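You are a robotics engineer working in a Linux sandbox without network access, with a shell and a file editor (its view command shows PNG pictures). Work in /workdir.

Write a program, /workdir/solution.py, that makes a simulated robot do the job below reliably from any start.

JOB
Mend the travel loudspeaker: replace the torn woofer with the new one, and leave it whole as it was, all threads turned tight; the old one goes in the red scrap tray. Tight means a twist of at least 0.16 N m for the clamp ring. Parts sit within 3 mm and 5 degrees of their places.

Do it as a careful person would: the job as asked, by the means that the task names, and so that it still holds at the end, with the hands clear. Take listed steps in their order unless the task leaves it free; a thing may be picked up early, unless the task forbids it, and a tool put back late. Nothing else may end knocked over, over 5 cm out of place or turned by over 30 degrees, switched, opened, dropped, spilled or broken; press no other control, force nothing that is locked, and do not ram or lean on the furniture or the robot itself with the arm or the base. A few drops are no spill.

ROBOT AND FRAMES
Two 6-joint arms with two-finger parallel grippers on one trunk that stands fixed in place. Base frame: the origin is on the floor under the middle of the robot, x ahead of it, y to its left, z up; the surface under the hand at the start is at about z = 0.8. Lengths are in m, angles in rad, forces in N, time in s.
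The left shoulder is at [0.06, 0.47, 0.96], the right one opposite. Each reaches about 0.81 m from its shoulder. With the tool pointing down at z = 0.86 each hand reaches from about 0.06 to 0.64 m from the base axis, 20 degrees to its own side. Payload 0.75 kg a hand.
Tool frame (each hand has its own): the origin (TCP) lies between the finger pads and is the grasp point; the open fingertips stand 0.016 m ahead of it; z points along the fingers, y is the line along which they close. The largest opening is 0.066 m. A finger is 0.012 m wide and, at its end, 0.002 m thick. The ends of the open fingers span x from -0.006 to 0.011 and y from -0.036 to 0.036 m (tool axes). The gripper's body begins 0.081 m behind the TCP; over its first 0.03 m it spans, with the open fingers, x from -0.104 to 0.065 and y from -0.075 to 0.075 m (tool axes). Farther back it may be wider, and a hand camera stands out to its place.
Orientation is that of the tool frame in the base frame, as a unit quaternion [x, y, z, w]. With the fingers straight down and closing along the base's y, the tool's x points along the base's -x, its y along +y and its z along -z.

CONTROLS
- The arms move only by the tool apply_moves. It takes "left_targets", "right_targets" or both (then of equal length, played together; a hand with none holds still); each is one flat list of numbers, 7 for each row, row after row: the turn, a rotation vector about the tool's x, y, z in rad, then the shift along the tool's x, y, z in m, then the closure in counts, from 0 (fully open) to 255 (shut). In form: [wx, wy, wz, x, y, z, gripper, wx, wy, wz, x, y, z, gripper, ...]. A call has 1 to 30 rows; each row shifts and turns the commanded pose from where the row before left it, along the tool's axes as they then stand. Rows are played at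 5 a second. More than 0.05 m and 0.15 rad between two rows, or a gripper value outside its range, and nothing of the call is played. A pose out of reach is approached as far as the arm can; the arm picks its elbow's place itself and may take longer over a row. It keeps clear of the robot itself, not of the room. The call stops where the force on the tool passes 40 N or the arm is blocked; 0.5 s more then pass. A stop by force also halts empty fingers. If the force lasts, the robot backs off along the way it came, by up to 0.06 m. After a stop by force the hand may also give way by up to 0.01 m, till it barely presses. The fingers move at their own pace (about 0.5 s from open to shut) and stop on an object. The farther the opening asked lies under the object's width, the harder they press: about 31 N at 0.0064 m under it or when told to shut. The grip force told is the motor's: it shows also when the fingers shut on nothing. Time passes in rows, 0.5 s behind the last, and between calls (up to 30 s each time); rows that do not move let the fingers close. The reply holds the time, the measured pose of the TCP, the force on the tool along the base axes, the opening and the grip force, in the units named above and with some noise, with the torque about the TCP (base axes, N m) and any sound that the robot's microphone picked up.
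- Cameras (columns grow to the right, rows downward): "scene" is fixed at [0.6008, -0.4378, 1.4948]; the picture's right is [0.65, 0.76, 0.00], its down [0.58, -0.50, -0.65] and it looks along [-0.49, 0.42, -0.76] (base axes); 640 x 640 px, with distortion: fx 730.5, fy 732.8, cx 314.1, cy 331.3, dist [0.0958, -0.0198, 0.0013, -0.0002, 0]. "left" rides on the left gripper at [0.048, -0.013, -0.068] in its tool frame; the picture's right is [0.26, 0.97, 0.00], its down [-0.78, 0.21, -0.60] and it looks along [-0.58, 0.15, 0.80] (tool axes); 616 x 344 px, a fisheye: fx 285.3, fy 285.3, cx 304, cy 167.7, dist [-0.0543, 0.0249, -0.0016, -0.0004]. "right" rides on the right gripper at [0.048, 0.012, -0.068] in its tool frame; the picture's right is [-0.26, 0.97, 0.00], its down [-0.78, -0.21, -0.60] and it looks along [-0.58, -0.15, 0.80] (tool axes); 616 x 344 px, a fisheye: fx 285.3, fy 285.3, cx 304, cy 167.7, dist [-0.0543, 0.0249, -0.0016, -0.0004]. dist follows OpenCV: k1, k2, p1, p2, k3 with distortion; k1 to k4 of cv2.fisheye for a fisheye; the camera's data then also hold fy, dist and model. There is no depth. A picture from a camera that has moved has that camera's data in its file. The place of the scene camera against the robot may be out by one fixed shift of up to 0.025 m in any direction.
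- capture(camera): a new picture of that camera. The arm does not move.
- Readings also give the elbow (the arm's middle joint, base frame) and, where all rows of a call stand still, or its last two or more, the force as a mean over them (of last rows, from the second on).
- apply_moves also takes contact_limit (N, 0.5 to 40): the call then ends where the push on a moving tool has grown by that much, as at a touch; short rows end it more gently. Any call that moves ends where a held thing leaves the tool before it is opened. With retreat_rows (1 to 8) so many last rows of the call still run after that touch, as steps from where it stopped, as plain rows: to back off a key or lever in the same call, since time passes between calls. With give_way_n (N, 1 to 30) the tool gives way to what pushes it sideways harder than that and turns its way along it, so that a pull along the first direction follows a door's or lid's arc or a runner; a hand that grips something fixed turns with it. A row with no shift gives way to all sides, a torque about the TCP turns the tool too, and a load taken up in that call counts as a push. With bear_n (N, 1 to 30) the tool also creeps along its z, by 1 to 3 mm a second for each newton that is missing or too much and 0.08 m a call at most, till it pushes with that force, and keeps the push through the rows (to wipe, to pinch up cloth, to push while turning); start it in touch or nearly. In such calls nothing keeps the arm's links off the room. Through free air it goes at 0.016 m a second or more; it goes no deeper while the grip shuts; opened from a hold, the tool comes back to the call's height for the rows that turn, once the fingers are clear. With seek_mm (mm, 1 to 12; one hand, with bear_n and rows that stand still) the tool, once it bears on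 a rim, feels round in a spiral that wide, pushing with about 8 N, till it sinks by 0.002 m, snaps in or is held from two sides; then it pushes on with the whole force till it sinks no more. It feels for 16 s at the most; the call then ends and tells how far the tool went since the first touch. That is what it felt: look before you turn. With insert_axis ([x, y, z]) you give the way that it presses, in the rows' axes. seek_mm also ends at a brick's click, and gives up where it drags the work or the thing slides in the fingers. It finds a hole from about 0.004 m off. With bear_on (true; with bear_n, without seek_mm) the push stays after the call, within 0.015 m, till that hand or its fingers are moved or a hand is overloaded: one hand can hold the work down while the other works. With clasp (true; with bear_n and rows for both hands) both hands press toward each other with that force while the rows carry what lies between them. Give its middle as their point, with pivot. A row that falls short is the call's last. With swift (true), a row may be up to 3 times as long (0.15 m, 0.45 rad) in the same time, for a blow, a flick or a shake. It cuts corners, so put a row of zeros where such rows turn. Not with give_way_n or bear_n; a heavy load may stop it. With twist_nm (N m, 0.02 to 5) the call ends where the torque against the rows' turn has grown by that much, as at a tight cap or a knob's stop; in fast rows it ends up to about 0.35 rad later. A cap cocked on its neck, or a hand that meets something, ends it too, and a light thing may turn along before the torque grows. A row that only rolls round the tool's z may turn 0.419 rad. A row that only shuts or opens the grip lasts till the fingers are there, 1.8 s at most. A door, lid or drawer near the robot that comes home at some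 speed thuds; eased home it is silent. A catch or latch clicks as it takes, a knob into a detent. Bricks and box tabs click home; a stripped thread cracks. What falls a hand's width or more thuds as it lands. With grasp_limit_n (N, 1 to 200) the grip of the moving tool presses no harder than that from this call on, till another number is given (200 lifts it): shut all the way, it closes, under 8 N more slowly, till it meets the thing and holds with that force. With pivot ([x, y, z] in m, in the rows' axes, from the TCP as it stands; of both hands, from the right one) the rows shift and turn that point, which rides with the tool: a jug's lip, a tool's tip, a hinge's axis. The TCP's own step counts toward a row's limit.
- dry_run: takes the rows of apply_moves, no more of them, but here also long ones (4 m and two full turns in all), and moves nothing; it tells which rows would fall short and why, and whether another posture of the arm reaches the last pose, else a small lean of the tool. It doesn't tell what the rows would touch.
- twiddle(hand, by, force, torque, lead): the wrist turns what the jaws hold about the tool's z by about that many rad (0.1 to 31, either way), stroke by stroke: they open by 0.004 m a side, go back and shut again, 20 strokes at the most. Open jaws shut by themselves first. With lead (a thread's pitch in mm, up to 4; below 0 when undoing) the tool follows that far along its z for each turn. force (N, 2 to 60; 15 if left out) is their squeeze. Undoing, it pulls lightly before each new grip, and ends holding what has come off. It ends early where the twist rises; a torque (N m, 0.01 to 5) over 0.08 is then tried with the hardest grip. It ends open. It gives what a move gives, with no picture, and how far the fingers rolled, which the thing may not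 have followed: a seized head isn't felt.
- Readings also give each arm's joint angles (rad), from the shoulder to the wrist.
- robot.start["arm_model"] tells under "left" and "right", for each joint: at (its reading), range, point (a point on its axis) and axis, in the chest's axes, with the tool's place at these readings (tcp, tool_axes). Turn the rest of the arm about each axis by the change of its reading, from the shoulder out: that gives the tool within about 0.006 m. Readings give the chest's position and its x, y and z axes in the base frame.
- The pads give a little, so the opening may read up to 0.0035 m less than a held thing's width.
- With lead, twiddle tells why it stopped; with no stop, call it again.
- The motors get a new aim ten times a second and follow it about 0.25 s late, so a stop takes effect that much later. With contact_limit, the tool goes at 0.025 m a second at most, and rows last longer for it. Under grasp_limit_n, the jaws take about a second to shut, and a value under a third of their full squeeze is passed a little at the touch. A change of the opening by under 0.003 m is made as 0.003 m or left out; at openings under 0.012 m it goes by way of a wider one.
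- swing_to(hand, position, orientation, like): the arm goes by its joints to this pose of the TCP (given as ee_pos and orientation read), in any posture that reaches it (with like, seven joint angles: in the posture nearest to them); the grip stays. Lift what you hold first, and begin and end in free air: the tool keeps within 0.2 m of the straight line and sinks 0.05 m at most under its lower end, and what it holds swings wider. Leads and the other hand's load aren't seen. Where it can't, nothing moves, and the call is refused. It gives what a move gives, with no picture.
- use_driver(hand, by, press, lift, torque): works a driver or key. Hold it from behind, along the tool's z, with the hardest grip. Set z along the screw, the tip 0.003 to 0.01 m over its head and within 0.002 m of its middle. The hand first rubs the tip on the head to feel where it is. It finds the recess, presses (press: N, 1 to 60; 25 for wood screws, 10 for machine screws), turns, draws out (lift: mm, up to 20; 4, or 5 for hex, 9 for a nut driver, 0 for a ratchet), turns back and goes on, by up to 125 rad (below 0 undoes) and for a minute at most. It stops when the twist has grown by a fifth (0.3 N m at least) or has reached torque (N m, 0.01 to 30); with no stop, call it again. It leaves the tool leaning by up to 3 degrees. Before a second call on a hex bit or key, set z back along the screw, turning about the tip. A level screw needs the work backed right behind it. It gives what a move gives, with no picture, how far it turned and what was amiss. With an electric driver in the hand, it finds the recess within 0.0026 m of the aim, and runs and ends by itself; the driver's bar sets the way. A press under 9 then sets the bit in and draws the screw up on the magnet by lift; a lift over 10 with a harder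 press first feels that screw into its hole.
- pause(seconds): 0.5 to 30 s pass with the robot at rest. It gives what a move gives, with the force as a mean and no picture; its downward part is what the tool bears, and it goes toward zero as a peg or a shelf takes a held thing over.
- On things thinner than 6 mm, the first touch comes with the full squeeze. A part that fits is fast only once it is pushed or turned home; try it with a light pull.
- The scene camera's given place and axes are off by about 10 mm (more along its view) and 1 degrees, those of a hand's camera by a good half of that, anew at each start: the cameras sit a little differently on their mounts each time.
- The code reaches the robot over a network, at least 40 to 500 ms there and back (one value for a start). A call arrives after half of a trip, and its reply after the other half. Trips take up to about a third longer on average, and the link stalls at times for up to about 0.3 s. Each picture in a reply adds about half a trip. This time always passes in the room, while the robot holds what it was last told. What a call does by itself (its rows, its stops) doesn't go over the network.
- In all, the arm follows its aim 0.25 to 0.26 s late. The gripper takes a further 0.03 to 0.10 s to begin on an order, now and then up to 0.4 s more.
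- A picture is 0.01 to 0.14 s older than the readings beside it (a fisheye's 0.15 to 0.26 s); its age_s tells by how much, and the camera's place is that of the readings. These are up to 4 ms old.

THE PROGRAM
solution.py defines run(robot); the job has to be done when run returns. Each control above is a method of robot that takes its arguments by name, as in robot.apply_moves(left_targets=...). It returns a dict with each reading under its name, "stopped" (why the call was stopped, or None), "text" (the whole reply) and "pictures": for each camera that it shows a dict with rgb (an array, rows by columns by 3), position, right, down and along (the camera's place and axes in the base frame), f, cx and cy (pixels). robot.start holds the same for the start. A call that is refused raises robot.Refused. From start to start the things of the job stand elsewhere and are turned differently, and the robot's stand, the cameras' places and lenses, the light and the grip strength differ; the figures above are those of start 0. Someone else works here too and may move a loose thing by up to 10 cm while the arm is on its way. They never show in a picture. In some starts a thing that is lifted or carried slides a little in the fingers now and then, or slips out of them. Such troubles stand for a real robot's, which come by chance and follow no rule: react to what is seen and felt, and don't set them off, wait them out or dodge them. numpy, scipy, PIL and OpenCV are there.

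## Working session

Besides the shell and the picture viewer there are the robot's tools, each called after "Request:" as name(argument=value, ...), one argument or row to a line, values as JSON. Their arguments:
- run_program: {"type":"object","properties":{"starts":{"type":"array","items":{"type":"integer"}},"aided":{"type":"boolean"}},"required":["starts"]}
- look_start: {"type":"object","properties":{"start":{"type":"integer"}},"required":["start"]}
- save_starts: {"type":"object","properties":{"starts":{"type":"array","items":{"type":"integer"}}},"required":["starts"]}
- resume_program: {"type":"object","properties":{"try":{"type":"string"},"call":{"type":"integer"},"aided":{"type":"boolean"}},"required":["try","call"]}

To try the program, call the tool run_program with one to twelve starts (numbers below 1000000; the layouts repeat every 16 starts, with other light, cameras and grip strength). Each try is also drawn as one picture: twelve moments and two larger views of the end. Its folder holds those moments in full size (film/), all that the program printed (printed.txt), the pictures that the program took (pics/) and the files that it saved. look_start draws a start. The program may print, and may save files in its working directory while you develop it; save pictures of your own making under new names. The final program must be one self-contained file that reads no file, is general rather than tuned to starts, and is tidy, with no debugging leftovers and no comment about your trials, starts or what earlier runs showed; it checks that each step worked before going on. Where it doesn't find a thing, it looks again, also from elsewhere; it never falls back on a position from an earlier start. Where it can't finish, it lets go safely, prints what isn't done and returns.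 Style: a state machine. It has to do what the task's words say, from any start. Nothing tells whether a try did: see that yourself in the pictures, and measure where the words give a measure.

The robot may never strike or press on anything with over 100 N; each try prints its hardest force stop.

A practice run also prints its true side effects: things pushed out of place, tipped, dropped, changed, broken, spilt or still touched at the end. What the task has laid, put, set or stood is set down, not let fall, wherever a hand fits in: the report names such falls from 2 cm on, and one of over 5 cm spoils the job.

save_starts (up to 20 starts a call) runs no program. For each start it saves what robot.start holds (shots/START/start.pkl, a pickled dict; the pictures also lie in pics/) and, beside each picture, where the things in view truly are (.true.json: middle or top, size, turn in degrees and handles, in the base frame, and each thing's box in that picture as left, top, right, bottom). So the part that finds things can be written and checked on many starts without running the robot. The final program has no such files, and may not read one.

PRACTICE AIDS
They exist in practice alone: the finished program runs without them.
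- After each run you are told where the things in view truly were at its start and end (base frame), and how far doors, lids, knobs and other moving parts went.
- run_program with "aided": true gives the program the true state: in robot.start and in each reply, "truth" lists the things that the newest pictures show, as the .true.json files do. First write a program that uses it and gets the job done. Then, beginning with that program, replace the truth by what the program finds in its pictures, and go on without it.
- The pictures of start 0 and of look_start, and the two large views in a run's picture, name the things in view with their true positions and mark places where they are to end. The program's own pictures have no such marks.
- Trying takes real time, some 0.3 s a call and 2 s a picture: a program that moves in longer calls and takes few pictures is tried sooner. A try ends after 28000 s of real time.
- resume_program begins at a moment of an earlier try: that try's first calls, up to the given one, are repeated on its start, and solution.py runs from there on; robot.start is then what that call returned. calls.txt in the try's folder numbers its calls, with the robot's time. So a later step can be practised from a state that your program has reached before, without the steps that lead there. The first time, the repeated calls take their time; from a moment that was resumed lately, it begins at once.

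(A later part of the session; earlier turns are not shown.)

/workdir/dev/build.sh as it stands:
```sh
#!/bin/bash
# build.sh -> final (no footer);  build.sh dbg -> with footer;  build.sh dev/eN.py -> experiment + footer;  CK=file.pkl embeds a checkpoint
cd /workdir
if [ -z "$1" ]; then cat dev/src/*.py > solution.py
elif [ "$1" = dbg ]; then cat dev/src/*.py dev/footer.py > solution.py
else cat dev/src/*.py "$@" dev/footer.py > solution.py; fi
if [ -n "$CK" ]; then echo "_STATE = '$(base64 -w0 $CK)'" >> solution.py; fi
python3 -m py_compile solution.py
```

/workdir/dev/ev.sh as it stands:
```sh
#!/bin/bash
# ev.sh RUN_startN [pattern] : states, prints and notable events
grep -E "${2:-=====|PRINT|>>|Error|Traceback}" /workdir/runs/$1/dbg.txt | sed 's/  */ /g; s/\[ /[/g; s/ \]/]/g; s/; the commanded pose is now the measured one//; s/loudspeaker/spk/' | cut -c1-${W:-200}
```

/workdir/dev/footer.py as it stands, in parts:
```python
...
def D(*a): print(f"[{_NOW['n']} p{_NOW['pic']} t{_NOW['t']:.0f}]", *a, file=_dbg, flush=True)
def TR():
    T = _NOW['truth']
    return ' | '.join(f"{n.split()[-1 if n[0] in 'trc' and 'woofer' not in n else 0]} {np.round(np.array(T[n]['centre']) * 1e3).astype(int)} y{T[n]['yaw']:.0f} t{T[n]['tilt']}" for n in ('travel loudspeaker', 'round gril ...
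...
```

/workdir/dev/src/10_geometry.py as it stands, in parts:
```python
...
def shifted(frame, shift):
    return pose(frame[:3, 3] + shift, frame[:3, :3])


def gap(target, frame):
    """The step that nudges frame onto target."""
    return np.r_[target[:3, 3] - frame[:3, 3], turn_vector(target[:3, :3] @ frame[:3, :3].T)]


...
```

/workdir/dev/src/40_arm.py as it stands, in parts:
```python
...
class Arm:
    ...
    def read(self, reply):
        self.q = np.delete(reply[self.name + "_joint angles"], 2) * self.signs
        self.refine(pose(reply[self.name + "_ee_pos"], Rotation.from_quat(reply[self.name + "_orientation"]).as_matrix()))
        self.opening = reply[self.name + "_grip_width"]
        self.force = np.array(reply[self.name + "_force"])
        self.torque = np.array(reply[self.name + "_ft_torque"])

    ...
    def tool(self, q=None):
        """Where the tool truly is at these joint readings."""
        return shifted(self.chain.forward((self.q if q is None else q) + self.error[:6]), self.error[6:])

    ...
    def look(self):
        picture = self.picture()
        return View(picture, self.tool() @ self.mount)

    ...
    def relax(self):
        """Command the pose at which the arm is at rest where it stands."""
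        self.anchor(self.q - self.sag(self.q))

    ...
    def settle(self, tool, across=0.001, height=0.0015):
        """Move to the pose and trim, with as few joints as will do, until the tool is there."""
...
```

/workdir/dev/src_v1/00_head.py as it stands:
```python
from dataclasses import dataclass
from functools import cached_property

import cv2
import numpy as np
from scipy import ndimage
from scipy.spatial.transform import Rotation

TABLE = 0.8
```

Request:
resume_program(
  try="043_start5",
  call=192,
  aided=true,
)

```text
start 5: the program crashed; ended at 404 s after 12 calls; force stops 0; side effects: none; picture: runs/044_start5/film.png
truly, at the start (base frame, m): travel loudspeaker middle [0.327, -0.013, 0.824], turned -65.0 degrees; new woofer middle [0.236, -0.193, 0.812], turned -7.0 degrees; clamp ring middle [0.314, 0.015, 0.851], turned -65.0 degrees; round grille middle [0.314, 0.015, 0.852], turned -65.0 degrees; torn woofer middle [0.314, 0.015, 0.843], turned -65.0 degrees; red scrap tray top [0.29, 0.19, 0.804], turned -87.0 degrees; scrap tray middle [0.29, 0.19, 0.812], turned -87.0 degrees; index card middle [0.54, 0.215, 0.801], turned 0.0 degrees; rubber stamp middle [0.645, 0.185, 0.833], turned -90.0 degrees; fault note middle [0.61, 0.07, 0.802], turned -82.0 degrees; ink pad middle [0.7, 0.245, 0.805], turned -90.0 degrees; bottom cover middle [0.601, -0.05, 0.802], turned -88.0 degrees
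truly, at the end (base frame, m): travel loudspeaker middle [0.279, -0.061, 0.831], turned -65.0 degrees; new woofer middle [0.192, -0.18, 0.814], turned -76.0 degrees; clamp ring middle [0.201, -0.045, 0.808], turned 113.0 degrees; round grille middle [0.397, 0.062, 0.81], turned 0.0 degrees; torn woofer middle [0.291, 0.188, 0.816], turned -57.0 degrees; red scrap tray top [0.29, 0.19, 0.804], turned -87.0 degrees; scrap tray middle [0.29, 0.19, 0.812], turned -87.0 degrees; bottom cover middle [0.601, -0.05, 0.802], turned -88.0 degrees; fault note middle [0.61, 0.07, 0.802], turned -82.0 degrees; index card middle [0.54, 0.215, 0.801], turned 0.0 degrees; rubber stamp middle [0.645, 0.185, 0.833], turned -90.0 degrees; board screw middle [0.564, -0.309, 0.805], turned -90.0 degrees; board screw middle [0.58, -0.313, 0.805], turned -10.0 degrees; board screw middle [0.564, -0.328, 0.805], turned -50.0 degrees; board screw middle [0.58, -0.332, 0.805], turned 30.0 degrees
truly, parts that move: laptop lid turns from 0 (shut) to 125 (open) degrees: -0 at the start, -0 to -0 on the way, -0 at the end; glue drying box power key slides from 0 (shut) to 2 (open) mm: -0 at the start, -0 to -0 on the way, -0 at the end
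Traceback (most recent call last):
  File "solution.py", line 2061, in run
    try: _run(_Proxy(robot)); D('===== END', TR())
         ~~~~^^^^^^^^^^^^^^^
  File "solution.py", line 2057, in _run
    if 'experiment' in globals(): return experiment(r)
                                         ~~~~~~~~~~^^^
  File "solution.py", line 1978, in experiment
    P.settle(shifted(t0, np.r_[d, h * 1e3] * 1e-3), 0.0006, 0.0012); rep(h)
    ~~~~~~~~^^^^^^^^^^^^^^^^^^^^^^^^^^^^^^^^^^^^^^^^^^^^^^^^^^^^^^^
  File "solution.py", line 2019, in _settle2
    try: _settle(s, tool, *a, **k)
         ~~~~~~~^^^^^^^^^^^^^^^^^^
  File "solution.py", line 865, in settle
    self.move(tool, step=0.004, rest=1)
    ~~~~~~~~~^^^^^^^^^^^^^^^^^^^^^^^^^^
  File "solution.py", line 860, in move
    self.follow(path, rest)
    ~~~~~~~~~~~^^^^^^^^^^^^
  File "solution.py", line 840, in follow
    self.play(aims, rest)
    ~~~~~~~~~^^^^^^^^^^^^
  File "solution.py", line 828, in play
    raise Trouble(f"the {self.name} arm was stopped: {reply['stopped'] or 'out of reach'}")
<run_path>.Trouble: the right arm was stopped: stopped in row 5 (right hand): the held thing left the tool; the commanded pose is now the measured one
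```

```bash
cd /workdir; W=230 dev/ev.sh 044_start5 "RES|>>|Trouble" | sed 's/| grille.*| new/| new/'
```

```text
[179 p1 t390] RES wait 0.0385 [0.8 0.5 1.] spk [327 -12 824] y-65 t0 | new [316 19 868] y19 t0
[181 p2 t393] RES wait 0.0385 [1. 0.7 1.4] spk [327 -12 824] y-65 t0 | new [316 19 868] y18 t1
[183 p3 t396] RES wait 0.0385 [1.1 0.9 1.6] spk [327 -12 824] y-65 t0 | new [316 19 869] y18 t1
[185 p4 t400] RES wait 0.0385 [1.2 1. 1.8] spk [327 -12 824] y-65 t0 | new [317 19 869] y18 t1
[187 p4 t403] >> apply_moves ['stopped in row 5 (right hand): the held thing left the tool']
 raise Trouble(f"the {self.name} arm was stopped: {reply['stopped'] or 'out of reach'}")
<run_path>.Trouble: the right arm was stopped: stopped in row 5 (right hand): the held thing left the tool
```

```bash
cd /workdir; cat > dev/e37.py <<'E'
def experiment(r):
    c = r.cell; P = c.right; P.read(r.robot.start); c.left.read(r.robot.start); P.closure = 255.0
    P.relax(); t0 = P.tool()
    def rep(tag): P.look(); D('RES', tag, P.opening, gap(P.tool(), t0)[:3] * 1e3, TR())
    try:
        for d in ((6, 6, 4), (12, 12, 12), (40, 30, 12), (12, 12, 12), (40, 30, 12), (6, 6, 40), (-1.7, -1.8, 40), (-1.7, -1.8, 30), (-1.7, -1.8, 22), (-1.7, -1.8, 16), (-1.7, -1.8, 12), (-1.7, -1.8, 8), (-1.7, -1.8, 4), (-1.7, -1.8, 0)):
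            P.settle(shifted(t0, np.array(d) * 1e-3), 0.0006, 0.0012); rep(d)
    except Trouble as t: rep(t)
E
CK=runs/043_start5/ck_0176_INSERT.pkl dev/build.sh dev/e37.py
```

```text
(no output)
```

Request:
resume_program(
  try="043_start5",
  call=192,
  aided=true,
)

```text
start 5: the program ran to its end; ended at 404 s after 16 calls; force stops 0; side effects: ts woofer is still touched; picture: runs/045_start5/film.png
truly, at the start (base frame, m): travel loudspeaker middle [0.327, -0.013, 0.824], turned -65.0 degrees; new woofer middle [0.236, -0.193, 0.812], turned -7.0 degrees; clamp ring middle [0.314, 0.015, 0.851], turned -65.0 degrees; round grille middle [0.314, 0.015, 0.852], turned -65.0 degrees; torn woofer middle [0.314, 0.015, 0.843], turned -65.0 degrees; red scrap tray top [0.29, 0.19, 0.804], turned -87.0 degrees; scrap tray middle [0.29, 0.19, 0.812], turned -87.0 degrees; index card middle [0.54, 0.215, 0.801], turned 0.0 degrees; rubber stamp middle [0.645, 0.185, 0.833], turned -90.0 degrees; fault note middle [0.61, 0.07, 0.802], turned -82.0 degrees; ink pad middle [0.7, 0.245, 0.805], turned -90.0 degrees; bottom cover middle [0.601, -0.05, 0.802], turned -88.0 degrees
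truly, at the end (base frame, m): travel loudspeaker middle [0.327, -0.012, 0.824], turned -65.0 degrees; new woofer middle [0.327, 0.03, 0.878], turned 18.0 degrees; clamp ring middle [0.247, -0.026, 0.808], turned 106.0 degrees; round grille middle [0.397, 0.062, 0.81], turned 0.0 degrees; torn woofer middle [0.291, 0.188, 0.816], turned -57.0 degrees; red scrap tray top [0.29, 0.19, 0.804], turned -87.0 degrees; scrap tray middle [0.29, 0.19, 0.812], turned -87.0 degrees; index card middle [0.54, 0.215, 0.801], turned 0.0 degrees; bottom cover middle [0.601, -0.05, 0.802], turned -88.0 degrees; fault note middle [0.61, 0.07, 0.802], turned -82.0 degrees; rubber stamp middle [0.645, 0.185, 0.833], turned -90.0 degrees; board screw middle [0.564, -0.309, 0.805], turned -90.0 degrees; board screw middle [0.58, -0.313, 0.805], turned -10.0 degrees; ink pad middle [0.7, 0.245, 0.805], turned -90.0 degrees
```

```bash
cd /workdir; W=290 dev/ev.sh 045_start5 "RES|>>|Trouble" | sed 's/| grille.*| new/| new/'
```

```text
[183 p1 t394] RES (6, 6, 4) 0.0385 [6.6 6. 4.6] spk [327 -12 824] y-65 t0 | new [322 24 872] y18 t1
[190 p2 t402] RES (12, 12, 12) 0.0385 [12.3 12.2 11.] spk [327 -12 824] y-65 t0 | new [328 31 878] y18 t1
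[192 p3 t403] RES the right arm can't reach its next pose 0.0385 [12.2 12.1 10.9] spk [327 -12 824] y-65 t0 | new [327 30 878] y18 t1
```

```bash
cd /workdir; sed -i 's/(40, 30, 12)/(20, -60, 12)/g' dev/e37.py; CK=runs/043_start5/ck_0176_INSERT.pkl dev/build.sh dev/e37.py
```

```text
(no output)
```

Request:
resume_program(
  try="043_start5",
  call=192,
  aided=true,
)

```text
start 5: the program ran to its end; ended at 484 s after 76 calls; force stops 0; side effects: ts woofer is still touched; picture: runs/046_start5/film.png
truly, at the start (base frame, m): travel loudspeaker middle [0.327, -0.013, 0.824], turned -65.0 degrees; new woofer middle [0.236, -0.193, 0.812], turned -7.0 degrees; clamp ring middle [0.314, 0.015, 0.851], turned -65.0 degrees; round grille middle [0.314, 0.015, 0.852], turned -65.0 degrees; torn woofer middle [0.314, 0.015, 0.843], turned -65.0 degrees; red scrap tray top [0.29, 0.19, 0.804], turned -87.0 degrees; scrap tray middle [0.29, 0.19, 0.812], turned -87.0 degrees; index card middle [0.54, 0.215, 0.801], turned 0.0 degrees; rubber stamp middle [0.645, 0.185, 0.833], turned -90.0 degrees; fault note middle [0.61, 0.07, 0.802], turned -82.0 degrees; ink pad middle [0.7, 0.245, 0.805], turned -90.0 degrees; bottom cover middle [0.601, -0.05, 0.802], turned -88.0 degrees
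truly, at the end (base frame, m): travel loudspeaker middle [0.327, -0.012, 0.824], turned -65.0 degrees; new woofer middle [0.314, 0.016, 0.866], turned 18.0 degrees; clamp ring middle [0.247, -0.026, 0.808], turned 106.0 degrees; round grille middle [0.397, 0.062, 0.81], turned 0.0 degrees; torn woofer middle [0.291, 0.188, 0.816], turned -57.0 degrees; red scrap tray top [0.29, 0.19, 0.804], turned -87.0 degrees; scrap tray middle [0.29, 0.19, 0.812], turned -87.0 degrees; bottom cover middle [0.601, -0.05, 0.802], turned -88.0 degrees; fault note middle [0.61, 0.07, 0.802], turned -82.0 degrees; index card middle [0.54, 0.215, 0.801], turned 0.0 degrees; rubber stamp middle [0.645, 0.185, 0.833], turned -90.0 degrees; board screw middle [0.564, -0.309, 0.805], turned -90.0 degrees; board screw middle [0.58, -0.313, 0.805], turned -10.0 degrees; screw tray middle [0.55, -0.355, 0.804], turned -90.0 degrees
```

```bash
cd /workdir; W=290 dev/ev.sh 046_start5 "RES|>>|Trouble" | sed 's/| grille.*| new/| new/'
```

```text
[187 p1 t399] RES (6, 6, 4) 0.0385 [7. 6.1 4.7] spk [327 -12 824] y-65 t0 | new [322 24 872] y18 t1
[191 p2 t403] RES (12, 12, 12) 0.0385 [12.8 12.5 12.7] spk [327 -12 824] y-65 t0 | new [328 31 880] y18 t0
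[196 p3 t412] RES (20, -60, 12) 0.0385 [20.4 -60. 11.9] spk [327 -12 824] y-65 t0 | new [336 -42 879] y18 t1
[203 p4 t423] RES (12, 12, 12) 0.0385 [12.2 12.2 12.3] spk [327 -12 824] y-65 t0 | new [328 30 879] y19 t0
[208 p5 t432] RES (20, -60, 12) 0.0385 [20.6 -59.5 13.6] spk [327 -12 824] y-65 t0 | new [336 -41 881] y18 t1
[212 p6 t439] RES (6, 6, 40) 0.0385 [6.9 6.6 40.4] spk [327 -12 824] y-65 t0 | new [322 25 907] y19 t0
[217 p7 t445] RES (-1.7, -1.8, 40) 0.0385 [-1.3 -1.7 40.8] spk [327 -12 824] y-65 t0 | new [314 16 908] y18 t1
[222 p8 t451] RES (-1.7, -1.8, 30) 0.0385 [-1.1 -2. 28.9] spk [327 -12 824] y-65 t0 | new [314 16 896] y18 t0
[232 p9 t462] RES (-1.7, -1.8, 22) 0.0385 [-1.2 -1.8 23.1] spk [327 -12 824] y-65 t0 | new [314 16 890] y18 t1
[235 p10 t466] RES (-1.7, -1.8, 16) 0.0385 [-1.2 -1.3 15.6] spk [327 -12 824] y-65 t0 | new [314 17 883] y18 t0
[238 p11 t468] RES (-1.7, -1.8, 12) 0.0385 [-1.7 -1.2 12.] spk [327 -12 824] y-65 t0 | new [314 17 879] y18 t0
[243 p12 t473] RES (-1.7, -1.8, 8) 0.0385 [-1.1 -1.2 8.5] spk [327 -12 824] y-65 t0 | new [314 17 875] y18 t0
[249 p13 t480] RES (-1.7, -1.8, 4) 0.0385 [-1.8 -1.7 4.1] spk [327 -12 824] y-65 t0 | new [314 16 871] y18 t0
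[252 p14 t483] RES (-1.7, -1.8, 0) 0.0385 [-1. -1.5 -1.3] spk [327 -12 824] y-65 t0 | new [314 16 866] y18 t0
```

```bash
cd /workdir; wc -l dev/src/*; cat dev/build.sh; ls runs | tail -20
```

```text
   16 dev/src/00_head.py
  152 dev/src/10_geometry.py
  275 dev/src/20_vision.py
  273 dev/src/30_things.py
  214 dev/src/40_arm.py
   84 dev/src/45_space.py
  180 dev/src/50_cell.py
  275 dev/src/60_hands.py
  501 dev/src/70_repair.py
 1970 total
#!/bin/bash
# build.sh -> final (no footer);  build.sh dbg -> with footer;  build.sh dev/eN.py -> experiment + footer;  CK=file.pkl embeds a checkpoint
cd /workdir
if [ -z "$1" ]; then cat dev/src/*.py > solution.py
elif [ "$1" = dbg ]; then cat dev/src/*.py dev/footer.py > solution.py
else cat dev/src/*.py "$@" dev/footer.py > solution.py; fi
if [ -n "$CK" ]; then echo "_STATE = '$(base64 -w0 $CK)'" >> solution.py; fi
python3 -m py_compile solution.py
030_start12
031_start12
032_start12
033_start12
034_start12
035_start12
036_start12
037_start12
038_start12
039_start12
040_start12
041_start12
042_start12
043_start1
043_start2
043_start3
043_start5
044_start5
045_start5
046_start5
```

```bash
cd /workdir; cat dev/src/00_head.py dev/src/10_geometry.py dev/src/20_vision.py
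```

```text
"""Replaces the woofer of a travel loudspeaker, as a state machine (see Repair, at the end).

The arms' readings are off by millimetres and degrees, so every step is aimed by the hand cameras:
the speaker's case serves as the landmark from which the errors of the readings are learned.
"""
from collections import Counter
from dataclasses import dataclass
from enum import Enum
from functools import cached_property

import cv2
import numpy as np
from scipy import ndimage
from scipy.spatial.transform import Rotation

TABLE = 0.8
# ---------------------------------------------------------------- poses

X, Y, Z = np.eye(3)


def turn(vector):
    return Rotation.from_rotvec(np.array(vector, float)).as_matrix()


def turn_vector(matrix):
    return Rotation.from_matrix(matrix).as_rotvec()


def unit(vector):
    return vector / (np.linalg.norm(vector, axis=-1, keepdims=True) + 1e-12)


def pose(place=(0, 0, 0), axes=None):
    out = np.eye(4)
    out[:3, 3] = place
    if axes is not None:
        out[:3, :3] = axes
    return out


def flat_pose(x, y, z, yaw=0.0):
    return pose((x, y, z), turn(Z * yaw))


def yaw_of(frame):
    return np.arctan2(frame[1, 0] - frame[0, 1], frame[0, 0] + frame[1, 1])


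def tilt_of(frame):
    return np.arccos(np.clip(frame[2, 2], -1, 1))


def levelled(frame):
    return flat_pose(*frame[:3, 3], yaw_of(frame))


def placed(point, axes, local):
    """The frame with these axes whose own point `local` lies at `point`."""
    return pose(point - axes @ local, axes)


def inverse(frame):
    return pose(-frame[:3, :3].T @ frame[:3, 3], frame[:3, :3].T)


def apply(frame, points):
    return np.asarray(points) @ frame[:3, :3].T + frame[:3, 3]


def nudge(frame, step):
    """The frame shifted by step[:3] and turned about its origin by step[3:], in outer axes."""
    return pose(frame[:3, 3] + step[:3], turn(step[3:]) @ frame[:3, :3])


def shifted(frame, shift):
    return pose(frame[:3, 3] + shift, frame[:3, :3])


def gap(target, frame):
    """The step that nudges frame onto target."""
    return np.r_[target[:3, 3] - frame[:3, 3], turn_vector(target[:3, :3] @ frame[:3, :3].T)]


def apart(first, second):
    """The distance between two places as seen from above."""
    return np.linalg.norm((np.asarray(first)[..., :2] - np.asarray(second)[..., :2]), axis=-1)


def wrap(angle, period=2 * np.pi):
    return (angle + period / 2) % period - period / 2


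def circle(count):
    angles = np.arange(count) * 2 * np.pi / count
    return np.c_[np.cos(angles), np.sin(angles), np.zeros(count)]


# ---------------------------------------------------------------- arm kinematics

UPPER_ARM = np.array([0.0595, 0.0, 0.3])
FOREARM = 0.3
WRIST_TO_TCP = 0.2
JOINT_LOW = np.array([-3.054, -1.815, 0.196, -3.054, -1.832, -3.054])
JOINT_HIGH = np.array([3.054, 1.221, 3.106, 3.054, 2.199, 3.054])


def about_y(angle):
    c, s = np.cos(angle), np.sin(angle)
    return np.array([[c, 0, s], [0, 1, 0], [-s, 0, c]])


def about_z(angle):
    c, s = np.cos(angle), np.sin(angle)
    return np.array([[c, -s, 0], [s, c, 0], [0, 0, 1]])


class Chain:
    """One arm's geometry. All joints count about +z or +y, whichever the side."""

    def __init__(self, shoulder):
        self.shoulder = np.array(shoulder)

    def links(self, q):
        """Tool pose, and a point on and the direction of each joint's axis."""
        base = about_z(q[0])
        upper = base @ about_y(q[1])
        fore = upper @ about_y(q[2])
        rolled = fore @ about_z(q[3])
        hand = rolled @ about_y(q[4]) @ about_z(q[5])
        elbow = self.shoulder + upper @ UPPER_ARM
        wrist = elbow + fore[:, 2] * FOREARM
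        points = np.array([self.shoulder, self.shoulder, elbow, wrist, wrist, wrist])
        axes = np.array([Z, base[:, 1], base[:, 1], fore[:, 2], rolled[:, 1], hand[:, 2]])
        return pose(wrist + hand[:, 2] * WRIST_TO_TCP, hand), points, axes

    def forward(self, q):
        return self.links(q)[0]

    def jacobian(self, q, point=None):
        tool, points, axes = self.links(q)
        point = tool[:3, 3] if point is None else point
        return np.vstack([np.cross(axes, point - points).T, axes.T])

    def solve(self, tool, near=None):
        """Elbow-up joint angles, in the wrist posture nearest to `near`; None beyond reach."""
        reach = tool[:3, 3] - tool[:3, 2] * WRIST_TO_TCP - self.shoulder
        distance, upper = np.linalg.norm(reach), np.linalg.norm(UPPER_ARM)
        bend = (distance ** 2 - upper ** 2 - FOREARM ** 2) / (2 * upper * FOREARM)
        if abs(bend) >= 1:
            return None
        bend, offset = np.arccos(bend), np.arctan2(UPPER_ARM[0], UPPER_ARM[2])
        waist = np.arctan2(reach[1], reach[0])
        lean = (np.arctan2(np.hypot(*reach[:2]), reach[2]) - offset
                - np.arctan2(FOREARM * np.sin(bend), upper + FOREARM * np.cos(bend)))
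        elbow = bend + offset
        hand = (about_z(waist) @ about_y(lean + elbow)).T @ tool[:3, :3]
        roll, pitch = np.arctan2(hand[1, 2], hand[0, 2]), np.arccos(np.clip(hand[2, 2], -1, 1))
        spin = np.arctan2(hand[2, 1], -hand[2, 0])
        if abs(wrap(roll - (0.0 if near is None else near[3]))) > np.pi / 2:
            roll, pitch, spin = wrap(roll + np.pi), -pitch, wrap(spin + np.pi)
        q = np.array([waist, lean, elbow, roll, pitch, spin])
        return q if near is None else near + wrap(q - near)


def joint_room(q):
    """How far the nearest joint is from the end of its range."""
    return -1.0 if q is None else min((q - JOINT_LOW).min(), (JOINT_HIGH - q).min())


# ---------------------------------------------------------------- pictures

class View:
    """One picture, with the pose of its camera."""

    def __init__(self, picture, frame=None):
        self.rgb = np.asarray(picture["rgb"], np.float32)
        self.focal = np.array([picture["f"], picture.get("fy", picture["f"])])
        self.centre = np.array([picture["cx"], picture["cy"]])
        self.dist = np.array(picture.get("dist", np.zeros(5)), float)
        self.fisheye = picture.get("model") == "fisheye"
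        if frame is None:
            u, _, v = np.linalg.svd(np.array([picture["right"], picture["down"], picture["along"]]).T)
            frame = pose(picture["position"], u @ v)
        self.frame = frame

    def pixels(self, points):
        local = (points - self.frame[:3, 3]) @ self.frame[:3, :3]
        k, flat = self.dist, local[..., :2]
        if self.fisheye:
            radius = np.hypot(flat[..., 0], flat[..., 1]) + 1e-12
            angle = np.minimum(np.arctan2(radius, local[..., 2]), 1.6)
            a2 = angle * angle
            plane = flat * (angle * (1 + a2 * (k[0] + a2 * (k[1] + a2 * (k[2] + a2 * k[3])))) / radius)[..., None]
        else:
            a, b = np.moveaxis(np.clip(flat / np.maximum(local[..., 2:], 1e-3), -1, 1), -1, 0)
            r2 = a * a + b * b
            scale = 1 + r2 * (k[0] + r2 * (k[1] + r2 * k[4]))
            plane = np.stack([a * scale + 2 * k[2] * a * b + k[3] * (r2 + 2 * a * a),
                              b * scale + k[2] * (r2 + 2 * b * b) + 2 * k[3] * a * b], -1)
        return plane * self.focal + self.centre

    def rays(self, pixels):
        plane = (np.asarray(pixels, float) - self.centre) / self.focal
        bent = np.linalg.norm(plane, axis=-1, keepdims=True) + 1e-12
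        true, k = bent, self.dist
        for _ in range(8):
            t2 = true * true
            tail = k[2] + t2 * k[3] if self.fisheye else k[4]
            true = bent / (1 + t2 * (k[0] + t2 * (k[1] + t2 * tail)))
        angle = true if self.fisheye else np.arctan(true)
        return np.concatenate([plane / bent * np.sin(angle), np.cos(angle)], -1) @ self.frame[:3, :3].T

    def on_level(self, pixels, height):
        """Where the pixels' rays meet the level plane at that height."""
        rays = self.rays(pixels)
        return self.frame[:3, 3] + rays * (height - self.frame[2, 3]) / np.minimum(rays[..., 2:], -1e-3)

    def shows(self, pixels, margin=3):
        rows, columns = self.rgb.shape[:2]
        u, v = pixels[..., 0], pixels[..., 1]
        inside = (u > margin) & (v > margin) & (u < columns - 1 - margin) & (v < rows - 1 - margin)
        return inside & (np.hypot(u - self.centre[0], v - self.centre[1]) < 295) if self.fisheye else inside

    @cached_property
    def colour(self):
        """The picture with its colour cast taken out, scaled so that the bench top is about 1."""
        pixels = self.rgb[::3, ::3].reshape(-1, 3)
        pale = pixels[np.ptp(pixels, axis=1) < 0.25 * pixels.max(1)]
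        level = np.percentile(pale.mean(1), 88)
        unclipped = pale[(pale.mean(1) > 0.7 * level) & (pale.max(1) < 250)]
        cast = np.median(unclipped / unclipped.mean(1, keepdims=True), axis=0) if len(unclipped) > 50 else 1.0
        return (self.rgb / (cast * max(level, 110.0))).astype(np.float32)

    @cached_property
    def grey(self):
        return self.colour.mean(2)

    @cached_property
    def smooth(self):
        return np.moveaxis(cv2.GaussianBlur(self.colour, (0, 0), 0.9), -1, 0)

    @cached_property
    def teal(self):
        r, g, b = self.smooth
        top = np.maximum(g, b) + 0.05
        return ramp((np.minimum(g, b) - r) / top, 0.12, 0.24) * ramp((b - g) / top, 0.3, 0.2)

    @cached_property
    def pale(self):
        return (1 - self.teal) * ramp(self.smooth[0], 0.2, 0.4)

    def warm(self, low, high):
        """Where the hue lies between low and high, on a scale from red (0) to yellow (1)."""
        r, g, b = self.smooth
        hue = (g - b) / np.maximum(r - b, 0.02)
        return ramp((r - b) / (r + 0.06), 0.2, 0.36) * ramp(hue, low - 0.05, low + 0.05) * ramp(hue, high + 0.05, high - 0.05)

    @cached_property
    def red(self):
        return self.warm(-0.3, 0.2)

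    @cached_property
    def orange(self):
        return self.warm(0.25, 0.69)

    @cached_property
    def yellow(self):
        return self.warm(0.66, 1.1)

    @cached_property
    def neutral(self):
        return ramp(np.ptp(self.smooth, axis=0) / (self.smooth.max(0) + 0.08), 0.26, 0.16)

    @cached_property
    def warmth(self):
        return self.colour[..., 0] - self.colour[..., 2]

    @cached_property
    def shade(self):
        """Brightness on a scale on which an edge is as steep in shadow as in light."""
        return 0.4 * np.log(self.grey + 0.04)


def ramp(value, zero, one):
    return np.clip((value - zero) / (one - zero), 0, 1)


def sample(image, pixels, order=1):
    return ndimage.map_coordinates(image, [pixels[..., 1], pixels[..., 0]], order=order, cval=0.0)


def grid(*axes):
    return np.stack(np.meshgrid(*axes, indexing="ij"), -1).reshape(-1, len(axes))


def span(half, step):
    count = int(np.ceil(half / step - 1e-9))
    return np.arange(-count, count + 1) * step


def spread(xy, z, tilt, yaw):
    """Standard deviations of a pose, from metres and degrees."""
    return np.r_[xy, xy, z, np.radians([tilt, tilt, yaw])]


# ---------------------------------------------------------------- fitting outlines to edges

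@dataclass
class Contour:
    """Points on an edge of a thing. Along `outward` the image `rise` steps up;
    the images `inner` and `outer` tell where the two sides look right."""
    points: np.ndarray
    along: np.ndarray
    outward: np.ndarray
    rise: np.ndarray
    inner: np.ndarray
    outer: np.ndarray
    contrast: float = 0.0       # the step that a search asks for, where the two sides alone don't tell


@dataclass
class Sighting:
    frame: np.ndarray
    covariance: np.ndarray
    support: int
    share: float


def edge_matches(view, frame, contour, reach):
    """For each contour point that finds its edge: the point, the edge's normal and pixel."""
    points = apply(frame, contour.points)
    pixels = view.pixels(points)
    along = unit(view.pixels(points + contour.along @ frame[:3, :3].T * 1e-4) - pixels)
    normal = along[:, ::-1] * [1, -1]
    outward = view.pixels(points + contour.outward @ frame[:3, :3].T * 1e-4) - pixels
    normal *= np.sign((normal * outward).sum(1, keepdims=True))
    offsets = span(reach + 1, 0.25)
    line = pixels[:, None] + normal[:, None] * offsets[:, None]
    profile = sum(sample(contour.rise, line + along[:, None] * side) for side in (-1, 0, 1)) / 3
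    step, offsets, line = profile[:, 8:] - profile[:, :-8], offsets[4:-4], line[:, 4:-4]
    score = step * view.shows(line, 4) * (1 - 0.3 * (offsets / reach) ** 2)
    score *= sample(contour.inner, line - normal[:, None] * 2.5) * sample(contour.outer, line + normal[:, None] * 2.5)
    best, rows = score.argmax(1), np.arange(len(points))
    peak = np.clip(step - 0.6 * step[rows, best, None], 0, None) * (abs(offsets - offsets[best, None]) < 1.8)
    offset = (peak * offsets).sum(1) / (peak.sum(1) + 1e-9)
    found = (score[rows, best] > 0.05) & (abs(offset) < reach - 0.6)
    return points[found], normal[found], (pixels + normal * offset[:, None])[found], view.shows(pixels, 5).sum()


def adjust(view, frame, prior, deviation, points, normals, pixels, cutoff, bleed=0.19):
    """Robust Gauss-Newton steps that bring the points onto their pixels, along the normals.
    Bright bleeds into dark by about `bleed` pixels; how much exactly is fitted too."""
    local, extra = apply(inverse(frame), points), 0.0
    firmness = np.r_[deviation, bleed + 1e-6] ** -2.0
    for _ in range(4):
        points = apply(frame, local)
        seen = view.pixels(points)
        miss = ((pixels - seen) * normals).sum(1) + bleed - extra
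        slope = np.stack([((view.pixels(points + axis * 1e-5) - seen) * normals).sum(1) / 1e-5
                          for axis in (X, Y, Z)], 1)
        rows = np.c_[slope, np.cross(points - frame[:3, 3], slope), np.ones(len(points))]
        weight = np.clip(1 - (miss / cutoff) ** 2, 0, None) ** 2 / max(0.7, cutoff / 3) ** 2
        covariance = np.linalg.inv(rows.T @ (rows * weight[:, None]) + np.diag(firmness))
        step = covariance @ (rows.T @ (weight * miss) + np.r_[gap(prior, frame), -extra] * firmness)
        frame, extra = nudge(frame, step[:6]), extra + step[6]
    return frame, covariance[:6, :6], miss


def fit_outline(view, start, outline, deviation, reaches=(7, 5, 3.5, 2.5, 2.5), prior=None):
    """Fit the pose of a thing whose visible contours are given by outline(view, frame)."""
    frame = start
    for reach in reaches:
        matches = [edge_matches(view, frame, contour, reach) for contour in outline(view, frame)]
        points, normals, pixels = (np.concatenate([match[i] for match in matches]) for i in range(3))
        if len(points) < 12:
            return None
        frame, covariance, miss = adjust(view, frame, start if prior is None else prior, deviation,
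                                         points, normals, pixels, max(1.4, 1.4 * (reach - 1.5)))
    support = int((abs(miss) < 1.1).sum())
    return Sighting(frame, covariance, support, support / max(1, sum(match[3] for match in matches)))


def search_outline(view, frames, outline, shifts, width):
    """The best of the frames, each tried at all shifts, by how right both sides of the contours look."""
    best = (-1.0, None)
    for frame in frames:
        score = 0.0
        for contour in outline(view, frame):
            points, outward = contour.points[::3], contour.outward[::3] * width
            inner, outer = (view.pixels(apply(frame, points + side * outward) + shifts[:, None]) for side in (-1, 1))
            right = sample(contour.inner, inner, 0) * sample(contour.outer, outer, 0)
            if contour.contrast:
                right *= ramp(sample(contour.rise, outer, 0) - sample(contour.rise, inner, 0), 0, contour.contrast)
            score = score + right.sum(1)
        if score.max() > best[0]:
            best = (score.max(), shifted(frame, shifts[score.argmax()]))
    return best[1]


def behind(eye, points, frame, radius, low, high):
    """Which points a cylinder on the frame's z axis hides from the eye."""
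    back = inverse(frame)
    points, eye = apply(back, points), apply(back, eye)
    ray = eye - points
    rise = np.where(abs(ray[:, 2]) < 1e-6, 1e-6, ray[:, 2])
    ends = np.sort(np.clip([(low - points[:, 2]) / rise, (high - points[:, 2]) / rise], 0, 1), axis=0)
    nearest = np.clip(-(points[:, :2] * ray[:, :2]).sum(1) / ((ray[:, :2] ** 2).sum(1) + 1e-12), *ends)
    return (ends[1] > ends[0]) & (np.linalg.norm(points[:, :2] + nearest[:, None] * ray[:, :2], axis=1) < radius)


# ---------------------------------------------------------------- the hand camera against its fingers

# Straight edges of a finger (x, distance outward from the pad's face, z): tip, inner edge, outer ridge.
FINGER_EDGES = np.array([[[8.43, 0.01, 16.04], [-1.17, -0.14, 15.74]],
                         [[-1.15, -0.13, 16.0], [-19.76, 5.13, -35.08]],
                         [[8.48, 1.83, 16.04], [16.75, 19.78, -24.93]]]) * 1e-3
FINGER_SAMPLES = (np.linspace(0.2, 0.8, 9), np.linspace(0.04, 0.85, 30), np.linspace(0.08, 0.8, 24))
FINGER_OUTWARD = (Z, -X - Y, X + Y)


def finger_outline(opening):
    points, along, outward = [], [], []
    for mirror in ([1, 1, 1], [1, -1, 1]):
        for edge, shares, normal in zip(FINGER_EDGES, FINGER_SAMPLES, FINGER_OUTWARD):
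            first, last = (edge + Y * opening / 2) * mirror
            points.append(first + shares[:, None] * (last - first))
            along.append(np.tile(unit(last - first), (len(shares), 1)))
            outward.append(np.tile(unit(normal * mirror), (len(shares), 1)))
    points, along, outward = map(np.concatenate, (points, along, outward))
    return lambda view, frame: [Contour(points, along, outward, view.grey,
                                        ramp(view.grey, 0.42, 0.25), ramp(view.grey, 0.25, 0.5))]


def find_mount(pictures, nominal, opening):
    """The camera's pose in the tool frame, from the black fingers against changing backgrounds."""
    view = View(pictures[0], nominal)
    view.grey = np.max([View(picture, nominal).grey for picture in pictures], axis=0)
    outline = finger_outline(opening)
    tool = search_outline(view, [pose()], outline, grid(*[span(0.022, 0.0015)] * 3), 0.0015)
    tool = search_outline(view, [tool], outline, grid(*[span(0.002, 0.0005)] * 3), 0.0008)
    seen = fit_outline(view, tool, outline, spread(0.01, 0.01, 0.6, 0.6))
    return inverse(seen.frame) @ nominal if seen and seen.share > 0.7 else None
```

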